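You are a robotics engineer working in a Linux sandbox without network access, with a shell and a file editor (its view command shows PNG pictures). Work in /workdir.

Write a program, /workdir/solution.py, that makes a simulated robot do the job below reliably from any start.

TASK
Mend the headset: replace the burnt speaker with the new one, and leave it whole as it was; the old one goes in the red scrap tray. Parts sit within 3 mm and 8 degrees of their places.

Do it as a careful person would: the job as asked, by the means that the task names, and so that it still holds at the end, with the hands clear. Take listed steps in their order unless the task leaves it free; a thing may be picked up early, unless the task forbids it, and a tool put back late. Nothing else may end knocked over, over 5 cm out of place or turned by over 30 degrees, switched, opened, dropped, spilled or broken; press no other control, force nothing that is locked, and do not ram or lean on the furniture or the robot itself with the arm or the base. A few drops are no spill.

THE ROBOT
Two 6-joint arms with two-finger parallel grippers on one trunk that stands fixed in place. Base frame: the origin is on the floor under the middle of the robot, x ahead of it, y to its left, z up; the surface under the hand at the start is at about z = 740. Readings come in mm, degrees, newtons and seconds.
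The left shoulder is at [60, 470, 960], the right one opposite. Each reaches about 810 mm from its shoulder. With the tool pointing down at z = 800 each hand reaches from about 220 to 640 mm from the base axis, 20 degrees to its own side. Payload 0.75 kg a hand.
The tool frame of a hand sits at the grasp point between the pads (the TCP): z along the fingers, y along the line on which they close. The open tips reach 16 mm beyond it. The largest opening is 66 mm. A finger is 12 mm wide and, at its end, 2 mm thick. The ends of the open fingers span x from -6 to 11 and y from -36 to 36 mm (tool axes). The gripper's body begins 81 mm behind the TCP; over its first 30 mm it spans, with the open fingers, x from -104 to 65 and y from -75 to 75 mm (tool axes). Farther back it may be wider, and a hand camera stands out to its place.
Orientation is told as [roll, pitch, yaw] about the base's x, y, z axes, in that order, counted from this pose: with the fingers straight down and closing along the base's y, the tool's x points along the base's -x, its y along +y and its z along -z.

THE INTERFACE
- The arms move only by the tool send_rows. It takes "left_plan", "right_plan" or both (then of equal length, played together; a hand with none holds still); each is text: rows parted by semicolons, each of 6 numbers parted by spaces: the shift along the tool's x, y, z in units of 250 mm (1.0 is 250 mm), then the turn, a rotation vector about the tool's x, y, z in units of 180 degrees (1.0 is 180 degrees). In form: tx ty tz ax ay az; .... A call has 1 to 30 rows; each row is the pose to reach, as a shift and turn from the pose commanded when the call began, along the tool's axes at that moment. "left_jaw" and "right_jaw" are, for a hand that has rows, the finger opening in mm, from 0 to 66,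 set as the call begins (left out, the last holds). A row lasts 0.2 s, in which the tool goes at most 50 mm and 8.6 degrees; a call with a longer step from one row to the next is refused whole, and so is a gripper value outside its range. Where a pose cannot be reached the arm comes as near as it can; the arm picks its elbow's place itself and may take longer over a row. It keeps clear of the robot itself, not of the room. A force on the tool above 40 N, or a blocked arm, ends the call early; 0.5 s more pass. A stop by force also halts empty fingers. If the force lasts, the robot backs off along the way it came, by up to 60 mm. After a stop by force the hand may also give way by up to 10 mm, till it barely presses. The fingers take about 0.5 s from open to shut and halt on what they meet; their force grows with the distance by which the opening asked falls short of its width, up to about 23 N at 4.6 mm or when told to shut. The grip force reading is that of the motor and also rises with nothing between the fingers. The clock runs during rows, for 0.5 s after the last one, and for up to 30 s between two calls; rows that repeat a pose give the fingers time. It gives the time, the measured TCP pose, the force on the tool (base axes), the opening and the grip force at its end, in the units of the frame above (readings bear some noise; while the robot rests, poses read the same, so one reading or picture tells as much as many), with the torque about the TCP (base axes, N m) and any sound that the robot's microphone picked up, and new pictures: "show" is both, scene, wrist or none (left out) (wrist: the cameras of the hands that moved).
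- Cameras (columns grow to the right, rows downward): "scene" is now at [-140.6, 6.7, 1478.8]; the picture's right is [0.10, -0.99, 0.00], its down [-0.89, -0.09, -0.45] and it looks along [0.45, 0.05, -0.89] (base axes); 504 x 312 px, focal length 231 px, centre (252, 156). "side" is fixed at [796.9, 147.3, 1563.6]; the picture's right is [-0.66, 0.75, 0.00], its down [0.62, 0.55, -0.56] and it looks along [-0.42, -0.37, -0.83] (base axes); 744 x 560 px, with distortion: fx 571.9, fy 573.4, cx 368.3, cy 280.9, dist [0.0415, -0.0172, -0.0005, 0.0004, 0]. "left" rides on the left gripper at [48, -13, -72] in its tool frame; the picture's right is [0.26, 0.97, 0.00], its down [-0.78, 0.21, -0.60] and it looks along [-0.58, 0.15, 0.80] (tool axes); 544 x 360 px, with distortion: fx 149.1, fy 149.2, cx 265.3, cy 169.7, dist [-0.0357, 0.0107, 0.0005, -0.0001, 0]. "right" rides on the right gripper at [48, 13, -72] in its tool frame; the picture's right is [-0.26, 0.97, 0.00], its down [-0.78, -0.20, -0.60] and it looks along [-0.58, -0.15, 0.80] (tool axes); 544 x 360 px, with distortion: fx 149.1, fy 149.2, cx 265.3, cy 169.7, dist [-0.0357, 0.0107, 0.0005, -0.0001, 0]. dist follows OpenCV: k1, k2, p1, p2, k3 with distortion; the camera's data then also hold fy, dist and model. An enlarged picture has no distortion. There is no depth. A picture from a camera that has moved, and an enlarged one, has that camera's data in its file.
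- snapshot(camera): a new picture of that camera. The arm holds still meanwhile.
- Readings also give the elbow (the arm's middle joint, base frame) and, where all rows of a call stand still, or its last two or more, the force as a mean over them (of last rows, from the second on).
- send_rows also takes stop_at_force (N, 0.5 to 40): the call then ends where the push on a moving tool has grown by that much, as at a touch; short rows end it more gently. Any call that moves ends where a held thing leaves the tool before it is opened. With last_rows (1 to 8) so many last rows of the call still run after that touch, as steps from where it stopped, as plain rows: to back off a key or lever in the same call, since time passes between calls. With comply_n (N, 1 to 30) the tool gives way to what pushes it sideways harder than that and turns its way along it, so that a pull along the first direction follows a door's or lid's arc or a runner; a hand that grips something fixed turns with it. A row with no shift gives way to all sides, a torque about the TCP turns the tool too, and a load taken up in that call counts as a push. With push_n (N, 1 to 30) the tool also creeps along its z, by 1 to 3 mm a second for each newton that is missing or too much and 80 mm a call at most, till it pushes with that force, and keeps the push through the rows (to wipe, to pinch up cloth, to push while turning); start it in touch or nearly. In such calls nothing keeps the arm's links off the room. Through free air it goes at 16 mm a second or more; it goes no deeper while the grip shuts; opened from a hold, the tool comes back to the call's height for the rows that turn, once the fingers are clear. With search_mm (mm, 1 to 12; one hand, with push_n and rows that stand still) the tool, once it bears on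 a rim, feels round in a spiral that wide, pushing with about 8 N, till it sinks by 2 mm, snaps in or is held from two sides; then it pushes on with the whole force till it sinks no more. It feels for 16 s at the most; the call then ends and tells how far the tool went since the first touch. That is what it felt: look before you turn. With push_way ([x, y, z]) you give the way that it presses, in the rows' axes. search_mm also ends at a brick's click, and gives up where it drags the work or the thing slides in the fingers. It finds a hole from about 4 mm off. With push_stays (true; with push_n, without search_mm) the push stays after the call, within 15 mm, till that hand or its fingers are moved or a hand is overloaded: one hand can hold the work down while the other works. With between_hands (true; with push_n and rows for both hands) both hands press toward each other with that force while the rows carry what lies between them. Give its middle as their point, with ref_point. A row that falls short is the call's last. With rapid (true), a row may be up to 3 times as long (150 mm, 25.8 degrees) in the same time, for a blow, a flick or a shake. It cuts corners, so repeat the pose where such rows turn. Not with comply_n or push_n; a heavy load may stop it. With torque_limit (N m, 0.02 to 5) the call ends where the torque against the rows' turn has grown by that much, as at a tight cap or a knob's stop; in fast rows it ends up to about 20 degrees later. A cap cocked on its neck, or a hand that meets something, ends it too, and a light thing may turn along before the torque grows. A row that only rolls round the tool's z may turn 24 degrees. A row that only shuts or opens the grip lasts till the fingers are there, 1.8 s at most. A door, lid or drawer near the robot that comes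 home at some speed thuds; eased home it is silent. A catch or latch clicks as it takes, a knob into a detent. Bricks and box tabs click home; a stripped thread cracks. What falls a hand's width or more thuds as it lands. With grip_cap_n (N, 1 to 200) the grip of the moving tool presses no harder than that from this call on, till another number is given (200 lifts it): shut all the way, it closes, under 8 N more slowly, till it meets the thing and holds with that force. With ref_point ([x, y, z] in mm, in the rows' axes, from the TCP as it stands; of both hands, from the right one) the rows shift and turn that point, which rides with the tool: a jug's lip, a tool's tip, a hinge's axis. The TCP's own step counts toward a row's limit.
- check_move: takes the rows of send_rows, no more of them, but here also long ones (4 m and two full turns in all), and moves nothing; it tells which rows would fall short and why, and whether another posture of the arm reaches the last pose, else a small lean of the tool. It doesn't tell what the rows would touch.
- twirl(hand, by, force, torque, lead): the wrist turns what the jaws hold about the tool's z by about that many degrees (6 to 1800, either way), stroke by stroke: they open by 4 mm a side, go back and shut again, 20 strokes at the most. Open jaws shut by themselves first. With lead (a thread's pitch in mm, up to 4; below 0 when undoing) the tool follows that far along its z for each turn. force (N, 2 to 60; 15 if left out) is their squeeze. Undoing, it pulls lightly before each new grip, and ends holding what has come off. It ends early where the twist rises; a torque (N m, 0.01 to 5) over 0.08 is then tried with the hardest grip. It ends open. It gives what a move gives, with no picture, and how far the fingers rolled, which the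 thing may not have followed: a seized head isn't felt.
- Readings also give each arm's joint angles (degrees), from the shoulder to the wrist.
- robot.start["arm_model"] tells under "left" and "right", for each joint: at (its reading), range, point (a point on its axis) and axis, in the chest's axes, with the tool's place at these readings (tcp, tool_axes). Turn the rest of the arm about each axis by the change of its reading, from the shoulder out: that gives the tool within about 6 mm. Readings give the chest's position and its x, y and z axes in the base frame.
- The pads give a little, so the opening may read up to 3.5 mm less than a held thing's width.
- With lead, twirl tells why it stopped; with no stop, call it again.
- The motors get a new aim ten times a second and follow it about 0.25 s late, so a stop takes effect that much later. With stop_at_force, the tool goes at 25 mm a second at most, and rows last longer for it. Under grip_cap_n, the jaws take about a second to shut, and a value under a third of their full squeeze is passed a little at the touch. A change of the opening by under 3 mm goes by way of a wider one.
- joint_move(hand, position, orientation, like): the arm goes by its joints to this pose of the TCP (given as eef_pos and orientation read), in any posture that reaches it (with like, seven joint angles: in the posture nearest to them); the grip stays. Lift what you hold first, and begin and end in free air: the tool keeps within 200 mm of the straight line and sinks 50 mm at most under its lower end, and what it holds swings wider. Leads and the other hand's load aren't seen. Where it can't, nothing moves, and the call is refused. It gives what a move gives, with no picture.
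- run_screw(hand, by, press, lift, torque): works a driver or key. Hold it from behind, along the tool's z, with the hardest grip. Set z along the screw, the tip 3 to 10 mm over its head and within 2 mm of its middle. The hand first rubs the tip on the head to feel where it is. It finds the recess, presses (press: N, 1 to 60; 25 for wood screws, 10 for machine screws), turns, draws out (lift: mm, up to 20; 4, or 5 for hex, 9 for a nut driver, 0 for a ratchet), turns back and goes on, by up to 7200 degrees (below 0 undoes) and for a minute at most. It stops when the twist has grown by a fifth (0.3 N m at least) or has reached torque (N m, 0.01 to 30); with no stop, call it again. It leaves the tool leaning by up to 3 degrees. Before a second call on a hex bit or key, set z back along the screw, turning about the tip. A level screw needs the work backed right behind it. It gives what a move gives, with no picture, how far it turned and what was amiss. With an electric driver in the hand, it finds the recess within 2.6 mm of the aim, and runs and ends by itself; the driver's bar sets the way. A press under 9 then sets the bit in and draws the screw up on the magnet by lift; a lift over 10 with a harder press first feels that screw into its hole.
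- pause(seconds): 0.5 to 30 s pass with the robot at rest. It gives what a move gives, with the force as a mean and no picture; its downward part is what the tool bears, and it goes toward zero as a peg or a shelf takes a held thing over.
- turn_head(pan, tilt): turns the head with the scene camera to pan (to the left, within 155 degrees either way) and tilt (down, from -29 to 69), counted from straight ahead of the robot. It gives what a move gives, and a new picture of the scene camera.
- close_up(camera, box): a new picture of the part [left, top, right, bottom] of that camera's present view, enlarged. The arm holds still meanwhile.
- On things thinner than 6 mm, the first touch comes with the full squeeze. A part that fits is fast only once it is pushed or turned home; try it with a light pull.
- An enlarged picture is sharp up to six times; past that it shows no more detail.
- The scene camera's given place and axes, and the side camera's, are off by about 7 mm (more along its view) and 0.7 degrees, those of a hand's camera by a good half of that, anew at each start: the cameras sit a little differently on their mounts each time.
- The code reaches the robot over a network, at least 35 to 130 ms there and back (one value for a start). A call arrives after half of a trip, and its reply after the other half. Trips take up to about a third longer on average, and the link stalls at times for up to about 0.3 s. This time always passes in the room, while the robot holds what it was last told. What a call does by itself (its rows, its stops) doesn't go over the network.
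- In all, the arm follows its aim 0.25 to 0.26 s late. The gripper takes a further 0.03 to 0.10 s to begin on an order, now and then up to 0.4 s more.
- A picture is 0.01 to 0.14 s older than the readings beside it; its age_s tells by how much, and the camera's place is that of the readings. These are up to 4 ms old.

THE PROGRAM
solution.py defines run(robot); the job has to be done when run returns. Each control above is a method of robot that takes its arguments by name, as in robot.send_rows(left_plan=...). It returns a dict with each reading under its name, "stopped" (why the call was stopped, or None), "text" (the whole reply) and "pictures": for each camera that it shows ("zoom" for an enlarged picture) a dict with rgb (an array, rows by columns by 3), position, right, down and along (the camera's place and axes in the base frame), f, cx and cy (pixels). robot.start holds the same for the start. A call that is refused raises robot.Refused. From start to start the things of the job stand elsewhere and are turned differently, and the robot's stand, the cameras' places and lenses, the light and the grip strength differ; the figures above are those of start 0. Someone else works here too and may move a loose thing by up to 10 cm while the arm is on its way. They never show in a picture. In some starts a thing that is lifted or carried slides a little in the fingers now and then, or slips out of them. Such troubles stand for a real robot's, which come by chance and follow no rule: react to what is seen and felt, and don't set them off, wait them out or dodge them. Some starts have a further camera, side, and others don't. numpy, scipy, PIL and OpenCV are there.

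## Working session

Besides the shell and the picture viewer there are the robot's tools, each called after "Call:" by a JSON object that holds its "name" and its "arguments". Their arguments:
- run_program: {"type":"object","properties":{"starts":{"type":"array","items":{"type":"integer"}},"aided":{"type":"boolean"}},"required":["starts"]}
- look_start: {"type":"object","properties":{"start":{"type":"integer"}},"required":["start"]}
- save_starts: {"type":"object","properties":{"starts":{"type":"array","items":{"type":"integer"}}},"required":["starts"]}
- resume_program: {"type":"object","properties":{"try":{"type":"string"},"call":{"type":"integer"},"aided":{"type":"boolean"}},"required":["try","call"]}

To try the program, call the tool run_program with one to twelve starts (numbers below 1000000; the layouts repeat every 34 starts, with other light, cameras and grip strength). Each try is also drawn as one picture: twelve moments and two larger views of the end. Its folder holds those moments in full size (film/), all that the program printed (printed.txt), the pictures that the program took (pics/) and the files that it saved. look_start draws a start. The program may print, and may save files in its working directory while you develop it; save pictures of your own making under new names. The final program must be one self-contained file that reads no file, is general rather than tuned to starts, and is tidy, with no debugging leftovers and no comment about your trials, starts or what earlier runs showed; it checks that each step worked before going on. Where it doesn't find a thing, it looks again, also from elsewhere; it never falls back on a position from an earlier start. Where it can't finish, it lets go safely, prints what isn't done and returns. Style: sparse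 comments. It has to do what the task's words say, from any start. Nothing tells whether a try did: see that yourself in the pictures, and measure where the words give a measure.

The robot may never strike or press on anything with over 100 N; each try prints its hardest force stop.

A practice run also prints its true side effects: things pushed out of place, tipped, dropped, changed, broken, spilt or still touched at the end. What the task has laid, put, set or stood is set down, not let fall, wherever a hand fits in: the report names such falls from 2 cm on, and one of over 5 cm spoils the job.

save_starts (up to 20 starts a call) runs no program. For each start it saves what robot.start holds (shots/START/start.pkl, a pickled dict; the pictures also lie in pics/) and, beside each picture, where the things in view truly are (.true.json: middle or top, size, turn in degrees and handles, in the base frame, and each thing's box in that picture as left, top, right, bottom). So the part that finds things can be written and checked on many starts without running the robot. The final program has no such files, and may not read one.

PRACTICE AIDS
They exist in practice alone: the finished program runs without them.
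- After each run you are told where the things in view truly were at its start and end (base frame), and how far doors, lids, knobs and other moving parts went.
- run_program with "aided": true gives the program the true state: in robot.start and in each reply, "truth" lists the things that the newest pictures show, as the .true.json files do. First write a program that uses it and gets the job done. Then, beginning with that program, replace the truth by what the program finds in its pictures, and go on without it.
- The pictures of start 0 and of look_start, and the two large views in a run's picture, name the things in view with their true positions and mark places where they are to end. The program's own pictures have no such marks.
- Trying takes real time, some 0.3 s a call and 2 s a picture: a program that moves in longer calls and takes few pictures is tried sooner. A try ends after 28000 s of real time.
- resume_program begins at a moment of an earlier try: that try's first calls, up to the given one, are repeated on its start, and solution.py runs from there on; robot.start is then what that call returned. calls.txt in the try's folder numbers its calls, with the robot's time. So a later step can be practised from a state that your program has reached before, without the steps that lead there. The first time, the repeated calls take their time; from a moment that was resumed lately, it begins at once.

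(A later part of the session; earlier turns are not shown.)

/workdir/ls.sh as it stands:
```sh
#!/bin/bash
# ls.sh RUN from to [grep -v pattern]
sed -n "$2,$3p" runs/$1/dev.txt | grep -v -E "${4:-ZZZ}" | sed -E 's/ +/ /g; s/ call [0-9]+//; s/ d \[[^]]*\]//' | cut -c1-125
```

```bash
cd /workdir && ./ls.sh 046_start17 454 760 "zoom\|  fit" | cut -c1-170 | head -220
```

```text
 260.6 === CARRY pin
 260.6 PICK ['pin']
 260.6 plan left cost 4.2 yaw -50 lean 19 turn 0 off [1.9 -2.3 3.7] goal [132.3 94.8 765.4]
 263.0 r go [132.2 53.9 850.0] miss [-0.3 -0.4 -1.0] 
 265.3 r go [-70.9 -396.7 930.0] miss [1.5 0.2 6.9] 
 267.5 l go [-18.9 48.2 860.0] miss [-1.7 -0.2 -1.8] 
 267.5 look #57 0.86 jump [-0.9 -2.2 0.4]
 269.3 l go [28.2 -25.9 807.2] miss [-1.2 1.6 -3.0] 
 270.1 l go [28.2 -25.9 807.2] miss [-0.1 0.0 1.2] 
 271.5 grip 18 -> 17.5
 271.5 look #58 0.77 jump [0.6 0.4 0.0]
 271.5 zoom #59
 271.5 fit PLATE [-0.6 -0.1 776.9] t[1.2 -0.0] y-0.4 q0.97
 271.5 fit PIN[1:2] [22.2 -23.3 773.1] t[1.2 0.2] y-0.4 q0.74
 271.5 measure True [22.2 -23.3 773.1] t[1.2 -0.0] y-0.4 TRUE [23 -23 771] t1 y-91.0
 271.5 CLOSE_IN
 273.1 l go [27.1 -25.2 797.1] miss [0.5 0.7 -2.0] 
 273.1 zoom #60
 273.1 fit PLATE [-0.7 -0.1 777.0] t[1.1 -0.0] y-0.5 q0.97
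 273.1 fit PIN[1:2] [22.0 -23.3 773.3] t[0.9 0.2] y-0.5 q0.68
 273.1 measure True [22.0 -23.3 773.3] t[1.1 -0.0] y-0.5 TRUE [23 -23 771] t1 y-91.0
 274.4 l glide [-2.0 -0.6 -3.7] miss [-0.4 0.5 -0.2] at [24.8 -24.9 791.2] 
 275.2 l glide [-0.9 -0.7 -4.8] miss [-0.3 1.0 -1.8] at [23.6 -24.6 784.6] 
 275.2 zoom #61
 275.2 fit PLATE [-0.8 0.1 777.1] t[1.0 0.0] y-0.4 q0.97
 275.2 fit PIN[1:2] [21.9 -23.2 773.3] t[0.9 0.2] y-0.4 q0.67
 275.2 measure True [21.9 -23.2 773.3] t[1.0 0.0] y-0.4 TRUE [23 -23 771] t1 y-91.0
 276.6 l glide [0.0 -0.0 -4.0] miss [0.3 -0.5 0.7] at [23.9 -25.8 781.7] 
 277.4 l glide [0.0 -0.0 -2.4] miss [-0.4 0.3 -0.6] at [23.5 -25.5 778.8] 
 278.1 l glide [0.0 -0.0 -1.8] miss [0.1 -0.5 1.3] at [23.6 -25.9 778.3] 
 278.9 l glide [0.0 -0.0 -1.3] miss [-0.4 0.5 -1.5] at [23.2 -25.4 775.5] 
 278.9 lowered, short -1.5
 278.9 zoom #62
 278.9 fit PLATE [-0.7 -0.1 776.9] t[0.9 0.0] y-0.5 q0.99
 278.9 fit PIN[1:2] [21.9 -23.3 773.3] t[1.1 -0.1] y-0.5 q0.61
 278.9 measure True [21.9 -23.3 773.3] t[0.9 0.0] y-0.5 TRUE [23 -23 771] t1 y-91.0
 281.8 grip 0 -> 7.6
 281.8 work 1 11
 282.6 l go [23.4 -25.5 776.6] miss [-0.1 0.2 -1.6] f-1.0 F[3 -4 -3]
 283.4 l go [23.4 -25.5 776.8] miss [-0.1 0.1 -1.3] f-2.6 F[-1 0 -3]
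 284.2 l go [23.4 -25.5 777.3] miss [0.0 0.2 -1.2] f-3.9 F[-0 0 -4]
 285.1 l go [23.4 -25.5 777.9] miss [-0.1 0.1 -0.8] f-5.1 F[-1 1 -4]
 285.9 l go [23.4 -25.5 778.9] miss [0.1 -0.8 -1.3] f-5.9 F[0 -1 -4]
 286.7 l go [23.4 -25.5 779.4] miss [-0.4 -0.9 -0.8] f-7.2 F[1 -4 -5]
 287.5 l go [23.4 -25.5 780.4] miss [-0.3 -0.8 -1.1] f-8.0 F[1 -2 -7]
 288.2 l go [23.4 -25.5 781.1] miss [-0.4 -1.1 -0.5] f-9.1 F[-2 2 -7]
 289.0 l go [23.4 -25.5 782.4] miss [0.1 -1.4 -1.9] f-9.6 F[1 -2 -7]
 289.8 l go [23.4 -25.5 780.5] miss [0.3 -0.5 -0.0] f0.0 
 289.8 work -> False
 291.4 l go [23.4 -25.5 775.8] miss [0.7 0.2 0.3] 
 291.4 raised Lost 
 293.4 grip 18 -> 17.4
 295.0 l go [24.5 -25.8 835.0] miss [0.2 1.0 -1.6] 
 296.8 grip 66 -> 65.9
 296.8 look #63 0.78 jump [0.1 0.4 0.4]
 296.8 PICK ['pin']
 296.8 plan left cost 4.1 yaw -50 lean 19 turn 0 off [1.9 -2.4 3.7] goal [132.3 94.8 765.4]
 298.9 l go [29.4 -24.7 806.1] miss [-0.6 1.0 -1.8] 
 301.4 grip 18 -> 17.9
 301.4 look #64 0.61 jump [0.1 -0.1 -0.2]
 301.4 zoom #65
 301.4 fit PLATE [-0.5 1.2 776.8] t[1.0 -0.1] y-0.9 q0.96
 301.4 fit PIN[1:2] [22.5 -22.9 773.7] t[1.0 0.8] y-0.9 q0.73
 301.4 measure True [22.5 -22.9 773.7] t[1.0 -0.1] y-0.9 TRUE [24 -22 772] t3 y-89.0
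 301.4 CLOSE_IN
 304.2 l go [29.7 -24.3 806.7] miss [-0.6 0.3 -3.2] 
 305.1 l go [27.3 -24.7 797.7] miss [0.3 0.7 -1.5] 
 305.1 zoom #66
 305.1 fit PLATE [-0.4 1.1 776.6] t[1.0 -0.1] y-1.0 q0.97
 305.1 fit PIN[1:2] [22.7 -23.0 773.4] t[1.2 0.4] y-1.0 q0.76
 305.1 measure True [22.7 -23.0 773.4] t[1.0 -0.1] y-1.0 TRUE [24 -22 772] t3 y-89.0
 306.6 l glide [-1.8 -0.6 -4.5] miss [0.0 0.9 -0.1] at [25.9 -24.2 791.4] 
 307.4 l glide [-1.3 -1.2 -4.9] miss [-0.1 -0.3 -0.2] at [24.5 -25.6 786.3] 
 307.4 zoom #67
 307.4 fit PLATE [-0.6 1.2 776.7] t[0.9 0.0] y-1.0 q0.97
 307.4 fit PIN[1:2] [22.5 -23.0 773.4] t[1.1 0.4] y-1.0 q0.72
 307.4 measure True [22.5 -23.0 773.4] t[0.9 0.0] y-1.0 TRUE [24 -22 772] t3 y-89.0
 308.6 l glide [0.0 -0.0 -3.1] miss [-0.2 0.0 0.3] at [24.0 -25.9 783.6] 
 309.4 l glide [0.0 -0.0 -3.3] miss [-0.0 0.1 -0.8] at [23.9 -25.7 779.6] 
 310.2 l glide [0.0 -0.0 -2.5] miss [-0.3 0.3 0.1] at [23.6 -25.4 777.1] 
 310.2 lowered, short 0.1
 310.2 zoom #68
 310.2 fit PLATE [-0.5 1.0 776.3] t[0.9 -0.0] y-1.0 q0.99
 310.2 fit PIN[1:2] [22.5 -23.0 773.3] t[1.7 -0.1] y-1.0 q0.68
 310.2 measure True [22.5 -23.0 773.3] t[0.9 -0.0] y-1.0 TRUE [24 -22 772] t3 y-89.0
 313.2 grip 0 -> 7.6
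 313.2 work 1 12
 314.0 l go [24.0 -25.3 777.5] miss [-0.1 0.1 -1.7] f-1.0 F[2 -4 -4]
 314.8 l go [24.0 -25.3 777.6] miss [-0.3 0.1 -1.2] f-2.7 F[2 -3 -3]
 315.6 l go [24.0 -25.3 778.2] miss [-0.2 -0.1 -1.1] f-3.9 F[1 -3 -4]
 316.3 l go [24.0 -25.3 778.9] miss [-0.4 -0.4 -1.1] f-5.0 F[2 -0 -4]
 317.1 l go [24.0 -25.3 779.6] miss [-0.2 -0.5 -0.6] f-6.1 F[0 0 -4]
 317.9 l go [24.0 -25.3 780.8] miss [-0.3 -0.6 -0.3] f-6.7 F[-1 1 -6]
 318.7 l go [24.0 -25.3 782.3] miss [-0.5 -0.8 -1.1] f-7.0 F[-0 -0 -7]
 319.5 l go [24.0 -25.3 783.0] miss [-0.5 -1.0 -1.5] f-8.1 F[2 -2 -6]
 320.7 l go [24.0 -25.3 783.3] miss [0.3 -2.0 -2.0] f-9.6 F[3 -5 -6]
 321.5 l go [24.0 -25.3 783.1] miss [0.2 -2.0 -1.4] f-11.7 F[-2 1 -9]
 322.3 l go [24.0 -25.3 781.7] miss [0.2 -0.5 -0.0] f0.0 
 322.3 work -> False
 323.9 l go [24.0 -25.3 776.7] miss [0.7 -0.2 0.5] 
 323.9 raised Lost 
 325.4 grip 18 -> 17.9
 327.1 l go [23.5 -25.6 835.0] miss [0.0 1.0 -1.4] 
 328.9 grip 66 -> 65.8
 328.9 look #69 0.78 jump [-0.2 0.1 0.7]
 328.9 PICK ['pin']
 328.9 plan left cost 3.9 yaw -50 lean 19 turn 0 off [1.9 -2.4 3.7] goal [132.3 94.8 765.4]
 331.2 l go [29.4 -23.8 805.5] miss [0.4 0.6 -1.1] 
 333.8 grip 18 -> 18.0
 333.8 look #70 0.62 jump [0.1 0.3 -0.3]
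 333.8 zoom #71
 333.8 fit PLATE [0.0 2.3 777.0] t[1.0 -0.0] y-1.4 q0.95
 333.8 fit PIN[1:2] [23.0 -22.2 774.0] t[1.0 0.9] y-1.4 q0.81
 333.8 measure True [23.0 -22.2 774.0] t[1.0 -0.0] y-1.4 TRUE [24 -22 773] t2 y-85.0
 333.8 CLOSE_IN
 336.4 l go [30.2 -23.6 807.0] miss [0.4 1.4 -2.0] 
 337.2 l go [27.8 -24.1 798.0] miss [0.8 0.6 -1.2] 
 337.2 zoom #72
 337.2 fit PLATE [0.1 2.3 776.9] t[1.0 -0.1] y-1.4 q0.97
 337.2 fit PIN[1:2] [23.0 -22.1 774.0] t[1.3 0.9] y-1.4 q0.78
 337.2 measure True [23.0 -22.1 774.0] t[1.0 -0.1] y-1.4 TRUE [24 -22 773] t2 y-85.0
 338.6 l glide [-1.2 -0.3 -4.5] miss [-0.0 0.2 0.6] at [26.2 -24.1 792.6] 
 339.4 l glide [-1.3 -0.4 -5.6] miss [0.1 -0.1 -0.1] at [25.0 -24.6 786.9] 
 339.4 zoom #73
 339.4 fit PLATE [0.1 2.1 776.8] t[1.0 -0.0] y-1.4 q0.97
 339.4 fit PIN[1:2] [23.0 -22.4 774.0] t[1.0 0.6] y-1.4 q0.74
 339.4 measure True [23.0 -22.4 774.0] t[1.0 -0.0] y-1.4 TRUE [24 -22 773] t2 y-85.0
 340.8 l glide [0.0 -0.0 -3.0] miss [-0.2 0.6 -0.8] at [24.6 -23.9 782.9] 
 341.5 l glide [0.0 -0.0 -2.6] miss [0.2 -0.7 0.9] at [24.8 -24.6 781.2] 
 342.3 l glide [0.0 -0.0 -3.5] miss [-0.1 0.1 -0.3] at [24.7 -24.6 777.4] 
 342.3 lowered, short -0.3
 342.3 zoom #74
 342.3 fit PLATE [0.1 2.0 776.7] t[0.9 -0.1] y-1.4 q0.99
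 342.3 fit PIN[1:2] [23.2 -22.5 773.9] t[1.4 0.0] y-1.4 q0.70
 342.3 measure True [23.2 -22.5 773.9] t[0.9 -0.1] y-1.4 TRUE [24 -22 773] t2 y-85.0
 345.2 grip 0 -> 7.6
 345.2 work 1 15
 346.0 l go [24.3 -24.4 776.8] miss [0.1 0.1 -1.1] f-1.0 F[4 -4 -3]
 346.8 l go [24.3 -24.4 777.5] miss [0.1 0.0 -1.5] f-2.1 F[3 -6 -4]
 347.5 l go [24.3 -24.4 777.8] miss [0.1 -0.1 -1.3] f-3.6 F[2 -2 -4]
 348.3 l go [24.3 -24.4 778.3] miss [-0.2 -0.1 -0.5] f-4.9 F[2 -0 -5]
 349.1 l go [24.3 -24.4 779.6] miss [-0.2 -0.5 -1.0] f-5.4 F[2 -3 -4]
 349.9 l go [24.3 -24.4 780.4] miss [-0.3 -0.3 -1.1] f-6.4 F[0 -0 -5]
 350.6 l go [24.3 -24.4 781.1] miss [-0.3 -0.7 -0.7] f-7.5 F[0 -1 -6]
 351.4 l go [24.3 -24.4 782.2] miss [-0.3 -0.9 -1.5] f-8.2 F[2 -4 -8]
 352.2 l go [24.3 -24.4 782.5] miss [-0.3 -1.1 -1.7] f-9.7 F[-0 1 -8]
 352.9 l go [24.3 -24.4 782.6] miss [-0.3 -1.1 -1.3] f-11.4 F[0 1 -7]
 353.7 l go [24.3 -24.4 783.1] miss [-0.4 -1.4 -1.1] f-12.7 F[1 -2 -8]
 354.5 l go [24.3 -24.4 783.8] miss [0.4 -2.5 -0.5] f-13.8 F[-1 2 -8]
 355.3 l go [24.3 -24.4 785.1] miss [0.7 -3.0 -1.3] f-14.2 F[2 -4 -9]
 356.1 l go [24.3 -24.4 783.9] miss [1.0 -0.7 -0.3] f0.0 
 356.1 work -> False
 357.7 l go [24.3 -24.4 776.0] miss [1.0 -0.7 2.9] 
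 357.7 raised Lost 
 359.6 grip 18 -> 18.0
 361.3 l go [25.6 -25.9 835.0] miss [0.6 0.6 -1.1] 
 363.1 grip 66 -> 65.7
 363.1 look #75 0.78 jump [-0.2 0.1 0.6]
 363.1 PICK ['pin']
 363.1 plan left cost 3.7 yaw -50 lean 19 turn 0 off [1.9 -2.4 3.7] goal [132.3 94.8 765.4]
 365.3 l go [29.8 -23.0 805.9] miss [-0.6 0.5 -1.6] 
 367.9 grip 18 -> 17.6
 367.9 look #76 0.59 jump [0.3 0.3 -0.1]
 367.9 zoom #77
 367.9 fit PLATE [0.4 2.6 776.9] t[0.8 -0.0] y-1.8 q0.98
 367.9 fit PIN[1:2] [24.1 -23.1 774.3] t[0.8 0.5] y-1.8 q0.67
 367.9 measure True [24.1 -23.1 774.3] t[0.8 -0.0] y-1.8 TRUE [24 -23 775] t3 y-82.0
 367.9 CLOSE_IN
 370.9 l go [31.4 -24.5 807.4] miss [-0.7 0.3 -1.0] 
 371.7 l go [29.0 -24.9 798.4] miss [0.6 0.5 -0.4] 
 371.7 zoom #78
 371.7 fit PLATE [0.6 2.3 776.8] t[0.7 -0.1] y-1.8 q0.97
 371.7 fit PIN[1:2] [24.4 -23.3 774.3] t[0.7 0.6] y-1.8 q0.65
 371.7 measure True [24.4 -23.3 774.3] t[0.7 -0.1] y-1.8 TRUE [24 -23 775] t3 y-82.0
 373.0 l glide [-1.7 -0.9 -5.1] miss [-0.9 -0.6 0.2] at [26.7 -26.1 792.6] 
 373.8 l glide [-0.4 0.4 -5.2] miss [-0.0 0.2 0.3] at [26.3 -25.5 787.6] 
 373.8 zoom #79
 373.8 fit PLATE [0.4 2.2 776.8] t[0.7 -0.0] y-1.8 q0.97
 373.8 fit PIN[1:2] [24.0 -23.2 774.0] t[0.4 0.1] y-1.8 q0.50
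 373.8 measure True [24.0 -23.2 774.0] t[0.7 -0.0] y-1.8 TRUE [24 -23 775] t3 y-82.0
 375.0 l glide [0.0 -0.0 -3.3] miss [-0.6 1.2 -2.1] at [25.6 -24.3 782.3] 
 375.8 l glide [0.0 -0.0 -2.3] miss [-0.1 0.2 0.0] at [25.5 -24.1 780.0] 
 376.6 l glide [0.0 -0.0 -2.3] miss [0.1 -0.3 0.0] at [25.6 -24.4 777.7] 
 376.6 lowered, short 0.0
 376.6 zoom #80
 376.6 fit PLATE [0.3 2.2 776.7] t[0.7 -0.1] y-1.8 q1.00
 376.6 fit PIN[1:2] [23.5 -22.8 774.3] t[1.4 0.0] y-1.8 q0.41
 376.6 measure True [23.5 -22.8 774.3] t[0.7 -0.1] y-1.8 TRUE [24 -23 775] t3 y-82.0
 379.5 grip 0 -> 7.5
 379.5 work 1 18
 380.3 l go [24.1 -23.8 776.8] miss [-0.1 0.1 -1.5] f-1.0 F[4 -6 -4]
 381.1 l go [24.1 -23.8 777.1] miss [0.3 0.2 -1.0] f-2.5 F[0 -0 -3]
 381.9 l go [24.1 -23.8 777.9] miss [-0.1 -0.1 -0.8] f-3.5 F[4 -5 -5]
 382.7 l go [24.1 -23.8 779.0] miss [-0.2 -0.1 -0.9] f-4.3 F[-1 1 -4]
 383.4 !! heard: pop
 383.4 l go [24.1 -23.8 779.9] miss [0.4 -1.4 1.7] f-5.2 F[-2 4 -2]
 384.2 l go [24.1 -23.8 781.6] miss [0.3 -0.6 0.2] f0.0 
 384.2 work -> True
 385.8 l go [24.5 -24.4 786.8] miss [0.7 0.1 -1.4] 
 385.8 INSERT
 386.6 l go [25.2 -24.3 816.3] miss [0.2 0.6 -1.2] 
 387.6 l go [86.2 32.2 816.3] miss [7.0 6.5 -0.8] 
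 388.5 l go [138.3 95.7 816.3] miss [6.0 6.6 -0.0] 
 389.4 l go [138.3 95.7 798.8] miss [0.6 0.7 0.3] 
 389.4 look #81 0.86 jump [-1.8 -2.1 2.8]
 389.4 zoom #82
 389.4 fit HELD_PIN [136.3 95.6 809.0] t[3.8 2.8] y-49.9 q0.88
 389.4 held [1.4 0.2 -1.8] [136.0 96.0 803.0] t[3.8 2.8] y-1.3 TRUE [138 97 799] t4 y-81.0
 389.4 fit RACK_TOP [132.2 115.3 767.3] t[0.1 -0.8] y0.1 q0.73
 389.4 CLOSE_IN
 391.4 l go [139.2 95.0 798.9] miss [0.2 -0.5 0.1] 
 392.2 l go [136.6 94.4 789.9] miss [0.8 0.9 0.3] 
 392.2 zoom #83
 392.2 fit HELD_PIN [135.4 96.8 796.6] t[0.1 -1.2] y-49.7 q0.88
 392.2 held [1.6 0.2 -2.2] [135.5 96.8 790.6] t[0.1 -1.2] y-1.1 TRUE [137 98 786] t1 y-81.0
 392.2 fit RACK_TOP [132.1 115.1 767.2] t[0.0 -0.7] y0.1 q0.74
 393.9 l glide [-2.0 -1.4 -5.8] miss [-0.1 -0.2 0.5] at [134.8 93.4 784.0] 
 394.6 l glide [-1.3 -0.2 -5.5] miss [-0.2 0.0 -0.0] at [133.2 93.2 778.5] 
 394.6 zoom #84
 394.6 fit HELD_PIN [131.5 94.8 785.9] t[-0.5 -1.0] y-49.8 q0.84
```

```bash
cd /workdir && ./ls.sh 046_start17 672 900 "zoom\|fit HELD" | cut -c1-150 | head -170
```

```text
 394.6 zoom #84
 394.6 fit HELD_PIN [131.5 94.8 785.9] t[-0.5 -1.0] y-49.8 q0.84
 394.6 fit HELD_PIN [131.5 94.8 785.9] t[-0.5 -0.9] y-49.8 q0.83
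 394.6 held [1.5 0.1 -2.2] [131.6 94.7 779.9] t[-0.5 -1.0] y-1.2 TRUE [133 96 776] t1 y-81.0
 394.6 fit RACK_TOP [132.2 114.9 767.0] t[-0.1 -0.7] y0.1 q0.81
 396.6 l go [139.5 94.6 798.3] miss [-0.0 -0.2 -0.6] 
 397.4 l go [136.9 93.9 789.3] miss [0.8 0.9 0.6] 
 397.4 zoom #85
 397.4 fit HELD_PIN [135.9 97.2 796.0] t[0.7 -0.8] y-49.8 q0.86
 397.4 held [1.7 0.1 -2.4] [136.0 97.2 790.0] t[0.7 -0.8] y-1.2 TRUE [138 98 785] t1 y-81.0
 397.4 fit RACK_TOP [132.4 115.2 767.1] t[-0.1 -0.7] y0.0 q0.72
 398.8 l glide [-2.2 -1.8 -5.2] miss [0.4 -0.5 0.7] at [135.7 93.0 784.0] 
 399.6 l glide [-1.8 0.1 -5.7] miss [0.0 0.2 -0.3] at [133.9 93.4 778.1] 
 399.6 zoom #86
 399.6 fit HELD_PIN [131.9 94.8 785.5] t[-0.2 -1.2] y-50.1 q0.81
 399.6 fit HELD_PIN [131.9 94.8 785.5] t[-0.2 -1.1] y-50.1 q0.81
 399.6 held [1.6 0.1 -2.3] [132.0 94.8 779.5] t[-0.2 -1.2] y-1.5 TRUE [134 96 775] t1 y-81.0
 399.6 fit RACK_TOP [132.4 115.2 767.1] t[-0.1 -0.7] y0.0 q0.78
 401.4 l glide [0.0 -0.0 -2.8] miss [-0.4 0.0 0.1] at [133.1 93.0 775.3] 
 402.2 l glide [0.0 -0.0 -2.8] miss [0.3 -0.0 0.9] at [133.4 92.9 773.4] 
 402.9 l glide [0.0 -0.0 -2.3] miss [0.1 0.5 -0.4] at [133.5 93.4 770.7] 
 403.7 l glide [0.0 -0.0 -2.2] miss [0.4 -0.4 1.4] at [133.9 93.1 769.9] 
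 404.5 l glide [0.0 -0.0 -2.9] miss [0.1 -0.1 2.8] at [134.0 93.0 769.8] 
 405.3 l glide [-4.1 3.5 -2.8] miss [4.2 -3.4 3.0] at [134.1 93.1 769.9] LOADED
 405.3 lowered, short 5.8
 406.9 l go [134.1 93.1 779.6] miss [-0.7 0.6 -0.8] 
 407.7 l go [134.1 93.1 799.6] miss [-0.2 -0.2 0.4] 
 407.7 zoom #87
 407.7 fit HELD_PIN [132.4 94.9 808.5] t[-0.7 -1.5] y-49.8 q0.90
 407.7 held [1.7 0.1 -2.4] [132.6 94.8 802.5] t[-0.7 -1.5] y-1.2 TRUE [134 96 798] t2 y-81.0
 407.7 fit RACK_TOP [132.4 115.0 766.9] t[-0.2 -0.9] y0.0 q0.76
 407.7 CLOSE_IN
 409.3 l go [139.5 94.8 798.3] miss [-0.9 0.5 -0.6] 
 410.1 l go [136.9 94.2 789.3] miss [0.8 0.6 -0.1] 
 410.1 zoom #88
 410.1 fit HELD_PIN [135.9 96.4 796.5] t[0.1 -1.7] y-49.9 q0.88
 410.1 held [1.7 0.1 -2.5] [136.1 96.4 790.5] t[0.1 -1.7] y-1.3 TRUE [138 98 786] t2 y-81.0
 410.1 fit RACK_TOP [132.5 115.0 766.8] t[-0.2 -0.9] y-0.0 q0.74
 411.6 l glide [-2.6 -0.7 -5.9] miss [-0.2 -0.4 0.7] at [134.9 93.2 783.7] 
 412.4 l glide [-1.3 0.1 -5.7] miss [-0.1 0.7 -0.4] at [133.5 94.0 777.7] 
 412.4 zoom #89
 412.4 fit HELD_PIN [131.6 96.1 784.8] t[-0.2 -1.2] y-49.9 q0.86
 412.4 held [1.7 0.0 -2.5] [131.7 96.1 778.8] t[-0.2 -1.2] y-1.4 TRUE [134 97 774] t2 y-81.0
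 412.4 fit RACK_TOP [132.5 115.1 766.8] t[-0.3 -0.9] y-0.1 q0.83
 414.0 l go [139.6 94.9 798.1] miss [0.4 0.0 0.3] 
 414.8 l go [137.0 94.3 789.1] miss [0.4 0.2 0.4] 
 414.8 zoom #90
 414.8 fit HELD_PIN [135.5 96.4 796.8] t[0.3 -1.3] y-49.9 q0.88
 414.8 held [1.8 0.1 -2.5] [135.6 96.4 790.8] t[0.3 -1.3] y-1.3 TRUE [137 98 786] t1 y-81.0
 414.8 fit RACK_TOP [132.6 115.1 767.0] t[-0.3 -1.0] y-0.1 q0.74
 416.4 l glide [-2.0 -0.7 -6.0] miss [0.1 0.4 -0.8] at [135.4 94.1 782.4] 
 417.1 l glide [-1.6 -0.8 -4.2] miss [0.4 -0.1 0.1] at [134.3 93.3 778.3] 
 417.1 zoom #91
 417.1 fit HELD_PIN [131.9 95.7 784.9] t[0.0 -0.6] y-49.9 q0.83
 417.1 fit HELD_PIN [132.0 95.7 784.9] t[0.0 -0.6] y-49.9 q0.83
 417.1 held [1.7 0.1 -2.4] [132.0 95.7 778.9] t[0.0 -0.6] y-1.3 TRUE [134 97 774] t1 y-81.0
 417.1 fit RACK_TOP [132.5 115.2 766.7] t[-0.4 -1.0] y-0.1 q0.83
 418.9 l glide [0.0 -0.0 -2.7] miss [-0.1 -0.1 1.1] at [133.5 93.7 775.8] 
 419.7 l glide [0.0 -0.0 -3.0] miss [0.2 0.1 0.3] at [133.7 93.7 773.1] 
 420.5 l glide [0.0 -0.0 -2.3] miss [0.2 -0.2 0.1] at [133.9 93.5 770.9] 
 421.3 l glide [0.0 -0.0 -2.4] miss [0.3 -0.2 1.2] at [134.2 93.3 769.8] 
 422.1 l glide [-3.1 2.6 -2.9] miss [3.2 -2.6 2.9] at [134.4 93.2 769.7] LOADED
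 422.9 l glide [-1.6 1.4 -2.9] miss [1.6 -1.3 2.9] at [134.3 93.3 769.7] LOADED
 422.9 lowered, short 5.8
 424.5 l go [134.3 93.3 779.4] miss [-0.7 0.7 -0.7] 
 425.3 l go [134.3 93.3 799.4] miss [0.1 0.5 -0.2] 
 425.3 zoom #92
 425.3 fit HELD_PIN [133.0 95.6 806.9] t[-0.6 -2.2] y-49.7 q0.90
 425.3 held [1.7 0.1 -2.4] [133.3 95.6 800.9] t[-0.6 -2.2] y-1.1 TRUE [135 97 796] t2 y-81.0
 425.3 fit RACK_TOP [132.8 114.7 766.8] t[-0.3 -1.0] y-0.1 q0.75
 425.3 CLOSE_IN
 427.0 l go [140.0 93.5 798.1] miss [-0.2 0.4 -0.7] 
 427.8 l go [137.4 92.8 789.1] miss [0.3 0.1 -0.6] 
 427.8 zoom #93
 427.8 fit HELD_PIN [135.9 95.0 795.7] t[-0.0 -1.1] y-49.8 q0.91
 427.8 held [1.8 0.1 -2.5] [136.0 95.0 789.7] t[-0.0 -1.1] y-1.2 TRUE [138 96 785] t1 y-81.0
 427.8 fit RACK_TOP [132.6 114.9 766.7] t[-0.3 -1.0] y-0.1 q0.73
 429.2 l glide [-2.0 -0.5 -5.2] miss [0.4 1.1 0.6] at [135.9 93.5 783.5] 
 430.0 l glide [-1.8 -1.4 -5.6] miss [-0.3 -1.0 0.3] at [133.9 91.1 778.2] 
 430.0 zoom #94
 430.0 fit HELD_PIN [132.5 92.9 785.9] t[-0.5 -0.7] y-49.8 q0.87
 430.0 held [1.6 0.1 -2.3] [132.6 92.8 779.9] t[-0.5 -0.7] y-1.2 TRUE [134 94 775] t1 y-81.0
 430.0 fit RACK_TOP [132.7 114.9 766.9] t[-0.4 -1.0] y-0.2 q0.84
 431.6 l go [139.9 93.8 798.3] miss [-0.3 -0.3 0.7] 
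 432.4 l go [137.3 93.2 789.3] miss [0.5 0.4 -0.2] 
 432.4 zoom #95
 432.4 fit HELD_PIN [135.8 95.5 795.5] t[0.0 -1.3] y-49.8 q0.91
 432.4 held [1.7 0.2 -2.3] [136.0 95.5 789.5] t[0.0 -1.3] y-1.2 TRUE [138 97 785] t1 y-81.0
 432.4 fit RACK_TOP [132.8 115.0 766.9] t[-0.4 -1.1] y-0.1 q0.72
 433.9 l glide [-1.9 -1.0 -4.8] miss [-0.1 -0.2 0.7] at [135.5 92.4 784.0] 
 434.7 l glide [-1.4 -0.2 -5.7] miss [0.7 0.4 0.5] at [134.8 92.6 778.8] 
 434.7 zoom #96
 434.7 fit HELD_PIN [133.1 94.7 786.1] t[-0.7 -1.1] y-49.9 q0.87
 434.7 held [1.6 0.1 -2.3] [133.3 94.6 780.1] t[-0.7 -1.1] y-1.3 TRUE [135 96 776] t1 y-81.0
 434.7 fit RACK_TOP [132.6 115.1 766.6] t[-0.4 -1.1] y-0.2 q0.83
 436.2 l go [139.8 93.9 798.0] miss [-0.7 -0.7 0.4] 
 437.1 l go [137.2 93.3 789.0] miss [0.9 1.1 -0.2] 
 437.1 zoom #97
 437.1 fit HELD_PIN [136.2 95.9 795.9] t[0.2 -1.5] y-49.9 q0.88
 437.1 held [1.7 0.1 -2.4] [136.4 95.9 789.9] t[0.2 -1.5] y-1.3 TRUE [138 97 785] t2 y-81.0
 437.1 fit RACK_TOP [132.6 114.8 766.7] t[-0.4 -1.1] y-0.2 q0.74
 438.6 l glide [-2.4 -1.5 -5.3] miss [0.1 -0.5 0.1] at [135.5 91.9 783.2] 
 439.4 l glide [-1.5 0.2 -5.1] miss [-0.3 1.0 0.1] at [133.7 93.0 778.3] 
 439.4 zoom #98
 439.4 fit HELD_PIN [131.9 95.0 785.2] t[-0.8 -1.8] y-50.0 q0.76
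 439.4 fit HELD_PIN [131.7 95.1 785.4] t[-1.4 -2.5] y-50.0 q0.78
 439.4 held [1.6 0.1 -2.4] [132.1 94.9 779.2] t[-0.8 -1.8] y-1.4 TRUE [134 96 775] t1 y-81.0
 439.4 fit RACK_TOP [132.8 114.9 766.7] t[-0.5 -1.1] y-0.2 q0.79
 441.2 l glide [0.0 -0.0 -2.8] miss [-0.0 0.0 0.4] at [133.6 93.0 775.3] 
 441.9 l glide [0.0 -0.0 -2.9] miss [0.0 0.3 -0.2] at [133.6 93.3 772.2] 
 442.7 l glide [0.0 -0.0 -2.8] miss [-0.1 -0.1 0.7] at [133.5 93.2 770.1] 
 443.5 l glide [0.0 -0.0 -2.1] miss [0.1 -0.1 2.1] at [133.6 93.1 770.1] 
 444.3 l glide [-2.7 2.3 -2.1] miss [2.8 -2.4 2.0] at [133.7 93.0 769.9] LOADED
 445.1 l glide [-1.1 0.9 -2.0] miss [1.1 -0.9 2.1] at [133.7 93.0 770.0] LOADED
 445.1 lowered, short 6.2
 446.7 l go [133.7 93.0 779.7] miss [-0.4 0.7 -1.7] 
 447.5 l go [133.7 93.0 799.7] miss [0.3 -0.7 1.5] 
 447.5 zoom #99
 447.5 fit HELD_PIN [132.3 94.4 808.9] t[-0.8 -2.3] y-49.8 q0.89
 447.5 held [1.8 0.0 -2.5] [132.6 94.3 802.9] t[-0.8 -2.3] y-1.2 TRUE [134 96 798] t3 y-81.0
 447.5 fit RACK_TOP [132.7 114.8 766.6] t[-0.5 -1.1] y-0.2 q0.75
 447.5 CLOSE_IN
 449.0 l go [140.8 94.8 798.0] miss [0.2 0.7 -0.8] 
 449.8 l go [138.1 94.2 789.0] miss [0.5 0.1 0.1] 
 449.8 zoom #100
 449.8 fit HELD_PIN [137.2 96.1 796.6] t[-0.4 -1.4] y-49.9 q0.87
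 449.8 held [1.7 0.1 -2.4] [137.4 96.1 790.6] t[-0.4 -1.4] y-1.3 TRUE [139 98 786] t2 y-81.0
 449.8 fit RACK_TOP [132.8 114.8 766.9] t[-0.5 -1.1] y-0.2 q0.73
 451.2 l glide [-2.6 -0.3 -5.9] miss [-0.2 0.9 -0.5] at [136.1 94.6 782.8] 
 452.0 l glide [-1.3 -1.3 -4.5] miss [-0.2 -0.5 0.0] at [134.6 92.9 778.3] 
 452.0 zoom #101
 452.0 fit HELD_PIN [133.2 94.7 785.7] t[-1.0 -1.4] y-50.0 q0.91
 452.0 held [1.5 0.1 -2.2] [133.3 94.6 779.7] t[-1.0 -1.4] y-1.4 TRUE [135 96 775] t2 y-81.0
 452.0 fit RACK_TOP [132.8 114.8 766.7] t[-0.5 -1.1] y-0.2 q0.82
 453.7 l go [140.6 95.1 798.2] miss [0.1 -0.2 0.5] 
 454.5 l go [138.0 94.4 789.2] miss [0.1 -0.4 0.1] 
 454.5 zoom #102
 454.5 fit HELD_PIN [136.2 95.9 796.3] t[0.1 -1.3] y-49.9 q0.87
 454.5 held [1.7 0.1 -2.3] [136.3 95.9 790.3] t[0.1 -1.3] y-1.3 TRUE [138 97 786] t1 y-81.0
 454.5 fit RACK_TOP [132.6 114.9 766.5] t[-0.5 -1.1] y-0.2 q0.74
 456.0 l glide [-1.8 -0.1 -5.9] miss [0.1 1.0 -0.4] at [136.1 94.8 782.7] 
 456.8 l glide [-1.5 -1.3 -4.6] miss [-0.6 -0.5 -0.4] at [134.0 93.0 777.7] 
 456.8 zoom #103
 456.8 fit HELD_PIN [131.8 95.0 783.7] t[-0.6 -1.2] y-50.2 q0.80
 456.8 fit HELD_PIN [131.6 95.2 783.9] t[-0.9 -1.7] y-50.2 q0.81
 456.8 held [1.7 0.0 -2.6] [131.9 94.9 777.7] t[-0.6 -1.2] y-1.6 TRUE [134 97 773] t1 y-81.0
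 456.8 fit RACK_TOP [132.8 114.6 766.7] t[-0.5 -1.1] y-0.2 q0.86
 458.5 l go [140.9 94.6 798.0] miss [-0.2 0.4 0.2] 
 459.3 l go [138.2 94.0 789.0] miss [-0.0 0.2 -0.3] 
 459.3 zoom #104
 459.3 fit HELD_PIN [136.4 96.3 796.0] t[0.1 -1.3] y-50.2 q0.87
 459.3 held [1.8 0.1 -2.6] [136.6 96.3 790.0] t[0.1 -1.3] y-1.6 TRUE [138 97 785] t1 y-81.0
 459.3 fit RACK_TOP [132.9 114.9 766.8] t[-0.5 -1.2] y-0.2 q0.74
 460.7 l glide [-1.7 -0.5 -5.4] miss [0.5 0.6 0.3] at [137.0 94.2 783.4] 
 461.5 l glide [-1.9 -0.9 -5.3] miss [-0.6 -1.0 -0.0] at [134.5 92.3 778.1] 
 461.5 zoom #105
 461.5 fit HELD_PIN [133.1 94.1 785.4] t[-0.4 -1.3] y-50.2 q0.85
 461.5 fit HELD_PIN [133.1 94.1 785.4] t[-0.4 -1.4] y-50.2 q0.86
 461.5 held [1.6 0.1 -2.3] [133.2 94.1 779.4] t[-0.4 -1.3] y-1.7 TRUE [135 96 775] t2 y-81.0
 461.5 fit RACK_TOP [132.8 115.0 766.4] t[-0.5 -1.1] y-0.2 q0.83
 463.3 l go [140.7 95.1 797.9] miss [0.1 -0.2 -0.1] 
 464.2 l go [138.1 94.5 788.9] miss [0.7 0.6 -0.0] 
 464.2 zoom #106
 464.2 fit HELD_PIN [137.0 97.0 795.9] t[-0.3 -1.2] y-50.0 q0.90
 464.2 held [1.7 0.1 -2.3] [137.1 96.9 789.9] t[-0.3 -1.2] y-1.4 TRUE [139 98 785] t2 y-81.0
 464.2 fit RACK_TOP [132.8 114.9 766.6] t[-0.5 -1.1] y-0.2 q0.73
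 465.7 l glide [-2.3 -1.1 -5.4] miss [-0.4 0.4 -0.1] at [135.9 94.3 782.9] 
 466.5 l glide [-1.1 -0.8 -4.9] miss [0.8 0.4 -0.0] at [135.6 93.9 778.0] 
 466.5 zoom #107
 466.5 fit HELD_PIN [133.9 95.2 785.3] t[-0.6 -0.8] y-50.3 q0.86
```

```bash
cd /workdir && cat pulls.py && python3 pulls.py 046 pin | cut -c1-200
```

```text
import re,glob,sys
for run in sorted(glob.glob('runs/%s*'%sys.argv[1])):
    try: L=open(run+'/dev.txt').read().split('\n')
    except OSError: continue
    part=plan=''; on=False; out=[]
    for i,l in enumerate(L):
        if 'CARRY' in l: part=l.split('CARRY ')[1].split(' call')[0]
        if ' plan ' in l: plan=' '.join(l.split()[2:3]+l.split()[5:9])
        if re.search(r'work 1 ',l): on=True; fs=[]; zs=[]; i0=i
        elif on and ' go ' in l and re.search(r' f-?\d',l):
            fs.append(abs(float(re.search(r' f(-?[\d.]+)',l)[1]))); zs.append(float(re.search(r'go \[\S+ \S+ (\S+)\]',l)[1]))
        elif on and ('work ->' in l or 'raised' in l):
            on=False; nxt=next((x for x in L[i:i+25] if ' held [' in x),''); t=re.search(r'TRUE .* t(\d+)',nxt)
            k=max(range(len(fs)),key=fs.__getitem__) if fs else 0
            if fs and (len(sys.argv)<3 or part==sys.argv[2]): print(run[-7:],i0,part,plan,'f%.0f'%max(fs),'rise %.1f'%(zs[k]-zs[0]),'LOST' if 'raised' in l else '',nxt and nxt.split('held ')[1].split('] ')[0],t and 't'+t[1])
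start11 188 pin left yaw -110 lean 25 f11 rise 8.0   None
start11 239 pin left yaw -110 lean 28 f9 rise 4.9  [0.7 -0.1 1.9 t2
start11 350 pin left yaw -50 lean 19 f8 rise 9.3  [1.7 -0.0 3.6 t8
start11 444 pin left yaw -120 lean 27 f6 rise 6.3  [5.4 0.0 2.9 t1
start11 549 pin left yaw -50 lean 23 f11 rise 4.8   None
start11 642 pin left yaw -50 lean 19 f9 rise 4.4  [4.1 0.1 0.5 t6
start12 165 pin left yaw -120 lean 19 f10 rise 9.2  [-0.3 -0.2 4.5 t3
start12 278 pin left yaw -40 lean 23 f6 rise 11.0  [1.9 -0.0 3.6 t6
start12 392 pin left yaw 20 lean 24 f9 rise 10.0  [0.4 0.0 4.2 t0
start12 501 pin left yaw -50 lean 19 f10 rise 6.7   None
start12 551 pin left yaw -50 lean 19 f12 rise 7.2   None
start12 602 pin left yaw -50 lean 19 f10 rise 5.7  [4.8 0.1 0.9 t6
start16 178 pin left yaw -120 lean 19 f10 rise 8.7  [0.3 -0.2 4.6 t2
start16 279 pin left yaw -40 lean 23 f7 rise 10.2  [2.1 0.0 3.4 t11
start16 403 pin left yaw 20 lean 24 f7 rise 8.2  [0.3 -0.1 4.7 t0
start16 511 pin left yaw -50 lean 20 f11 rise 8.4   None
start16 562 pin left yaw -50 lean 19 f8 rise 5.9  [4.2 0.1 1.7 t3
start17 168 pin left yaw -120 lean 21 f10 rise 9.1  [0.1 -0.1 2.4 t1
start17 258 pin left yaw -50 lean 20 f8 rise 9.5  [2.0 -0.2 3.2 t7
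start17 371 pin right yaw 20 lean 28 f6 rise 9.9  [1.1 0.2 3.1 t2
start17 490 pin left yaw -50 lean 19 f10 rise 5.8   None
start17 539 pin left yaw -50 lean 19 f12 rise 5.6   None
start17 589 pin left yaw -50 lean 19 f14 rise 8.3   None
start17 642 pin left yaw -50 lean 19 f5 rise 3.1  [1.4 0.2 -1.8 t4
start18 167 pin left yaw -130 lean 20 f7 rise 10.1   None
_start2 180 pin left yaw -120 lean 19 f8 rise 6.9  [-0.6 -0.1 3.9 t2
_start2 291 pin left yaw -40 lean 23 f7 rise 9.8  [1.9 0.0 3.8 t8
_start2 381 pin left yaw -130 lean 15 f10 rise 9.1 LOST  None
_start2 445 pin left yaw -130 lean 15 f3 rise 1.8  [3.2 0.3 -0.8 t1
_start2 528 pin left yaw -50 lean 15 f10 rise 6.9  [4.9 0.0 3.0 t10
start20 181 pin left yaw -120 lean 21 f11 rise 10.0   None
start20 233 pin left yaw -120 lean 24 f10 rise 8.8  [1.5 -0.1 3.6 t2
start20 320 pin left yaw -50 lean 19 f7 rise 11.7  [1.2 -0.1 3.2 t9
start20 413 pin left yaw -120 lean 19 f8 rise 10.6  [5.5 -0.1 1.3 t2
start20 515 pin left yaw -50 lean 23 f10 rise 8.9   None
start20 566 pin left yaw -50 lean 23 f12 rise 7.0   None
start20 701 pin left yaw -50 lean 23 f4 rise 0.6  [0.7 0.0 -2.0 t1
start24 165 pin left yaw -130 lean 19 f9 rise 7.9  [1.5 0.0 2.0 t1
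start24 266 pin left yaw -50 lean 19 f5 rise 12.0  [0.9 -0.1 2.9 t5
start24 357 pin left yaw -130 lean 8 f9 rise 10.4  [3.1 0.2 3.3 t0
start24 499 pin left yaw -50 lean 11 f8 rise 8.8  [3.7 0.0 3.5 t5
start27 163 pin left yaw -120 lean 19 f9 rise 4.8  [0.2 0.1 3.4 t0
start27 252 pin left yaw -40 lean 23 f7 rise 10.5  [-0.6 0.0 2.9 t8
start27 361 pin left yaw -130 lean 15 f10 rise 9.2   None
start27 448 pin left yaw -130 lean 15 f7 rise 6.7  [5.4 0.2 1.0 t1
start27 539 pin left yaw -50 lean 15 f10 rise 5.8   None
start27 588 pin left yaw -50 lean 19 f11 rise 7.8  [4.6 0.0 2.1 t6
_start3 154 pin left yaw -130 lean 20 f8 rise 10.5  [2.6 -0.0 4.8 t0
_start3 279 pin left yaw -40 lean 20 f6 rise 9.3  [-0.8 -0.2 1.4 t5
_start3 389 pin left yaw -130 lean 7 f8 rise 8.9  [2.3 0.1 3.5 t2
_start3 481 pin left yaw -50 lean 11 f10 rise 7.4  [4.0 0.1 2.4 t10
start31 162 pin left yaw -110 lean 23 f9 rise 8.3  [-0.3 0.1 3.8 t1
start31 265 pin left yaw -40 lean 24 f7 rise 10.4  [1.2 0.0 3.4 t6
start31 385 pin left yaw 20 lean 24 f9 rise 10.4  [-1.5 -0.1 3.4 t1
start31 492 pin left yaw -50 lean 20 f11 rise 8.2   None
start31 567 pin left yaw -50 lean 19 f8 rise 5.4  [4.0 0.2 0.6 t2
_start8 241 pin left yaw -120 lean 25 f8 rise 5.7  [1.8 -0.1 3.7 t1
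_start8 354 pin left yaw -50 lean 19 f8 rise 11.2  [0.6 -0.1 3.7 t6
_start8 442 pin right yaw 30 lean 25 f6 rise 9.0  [-0.4 0.2 4.2 t1
_start8 578 pin left yaw -50 lean 20 f10 rise 5.1   None
_start8 639 pin left yaw -50 lean 19 f12 rise 8.9  [3.7 -0.1 1.3 t6
```

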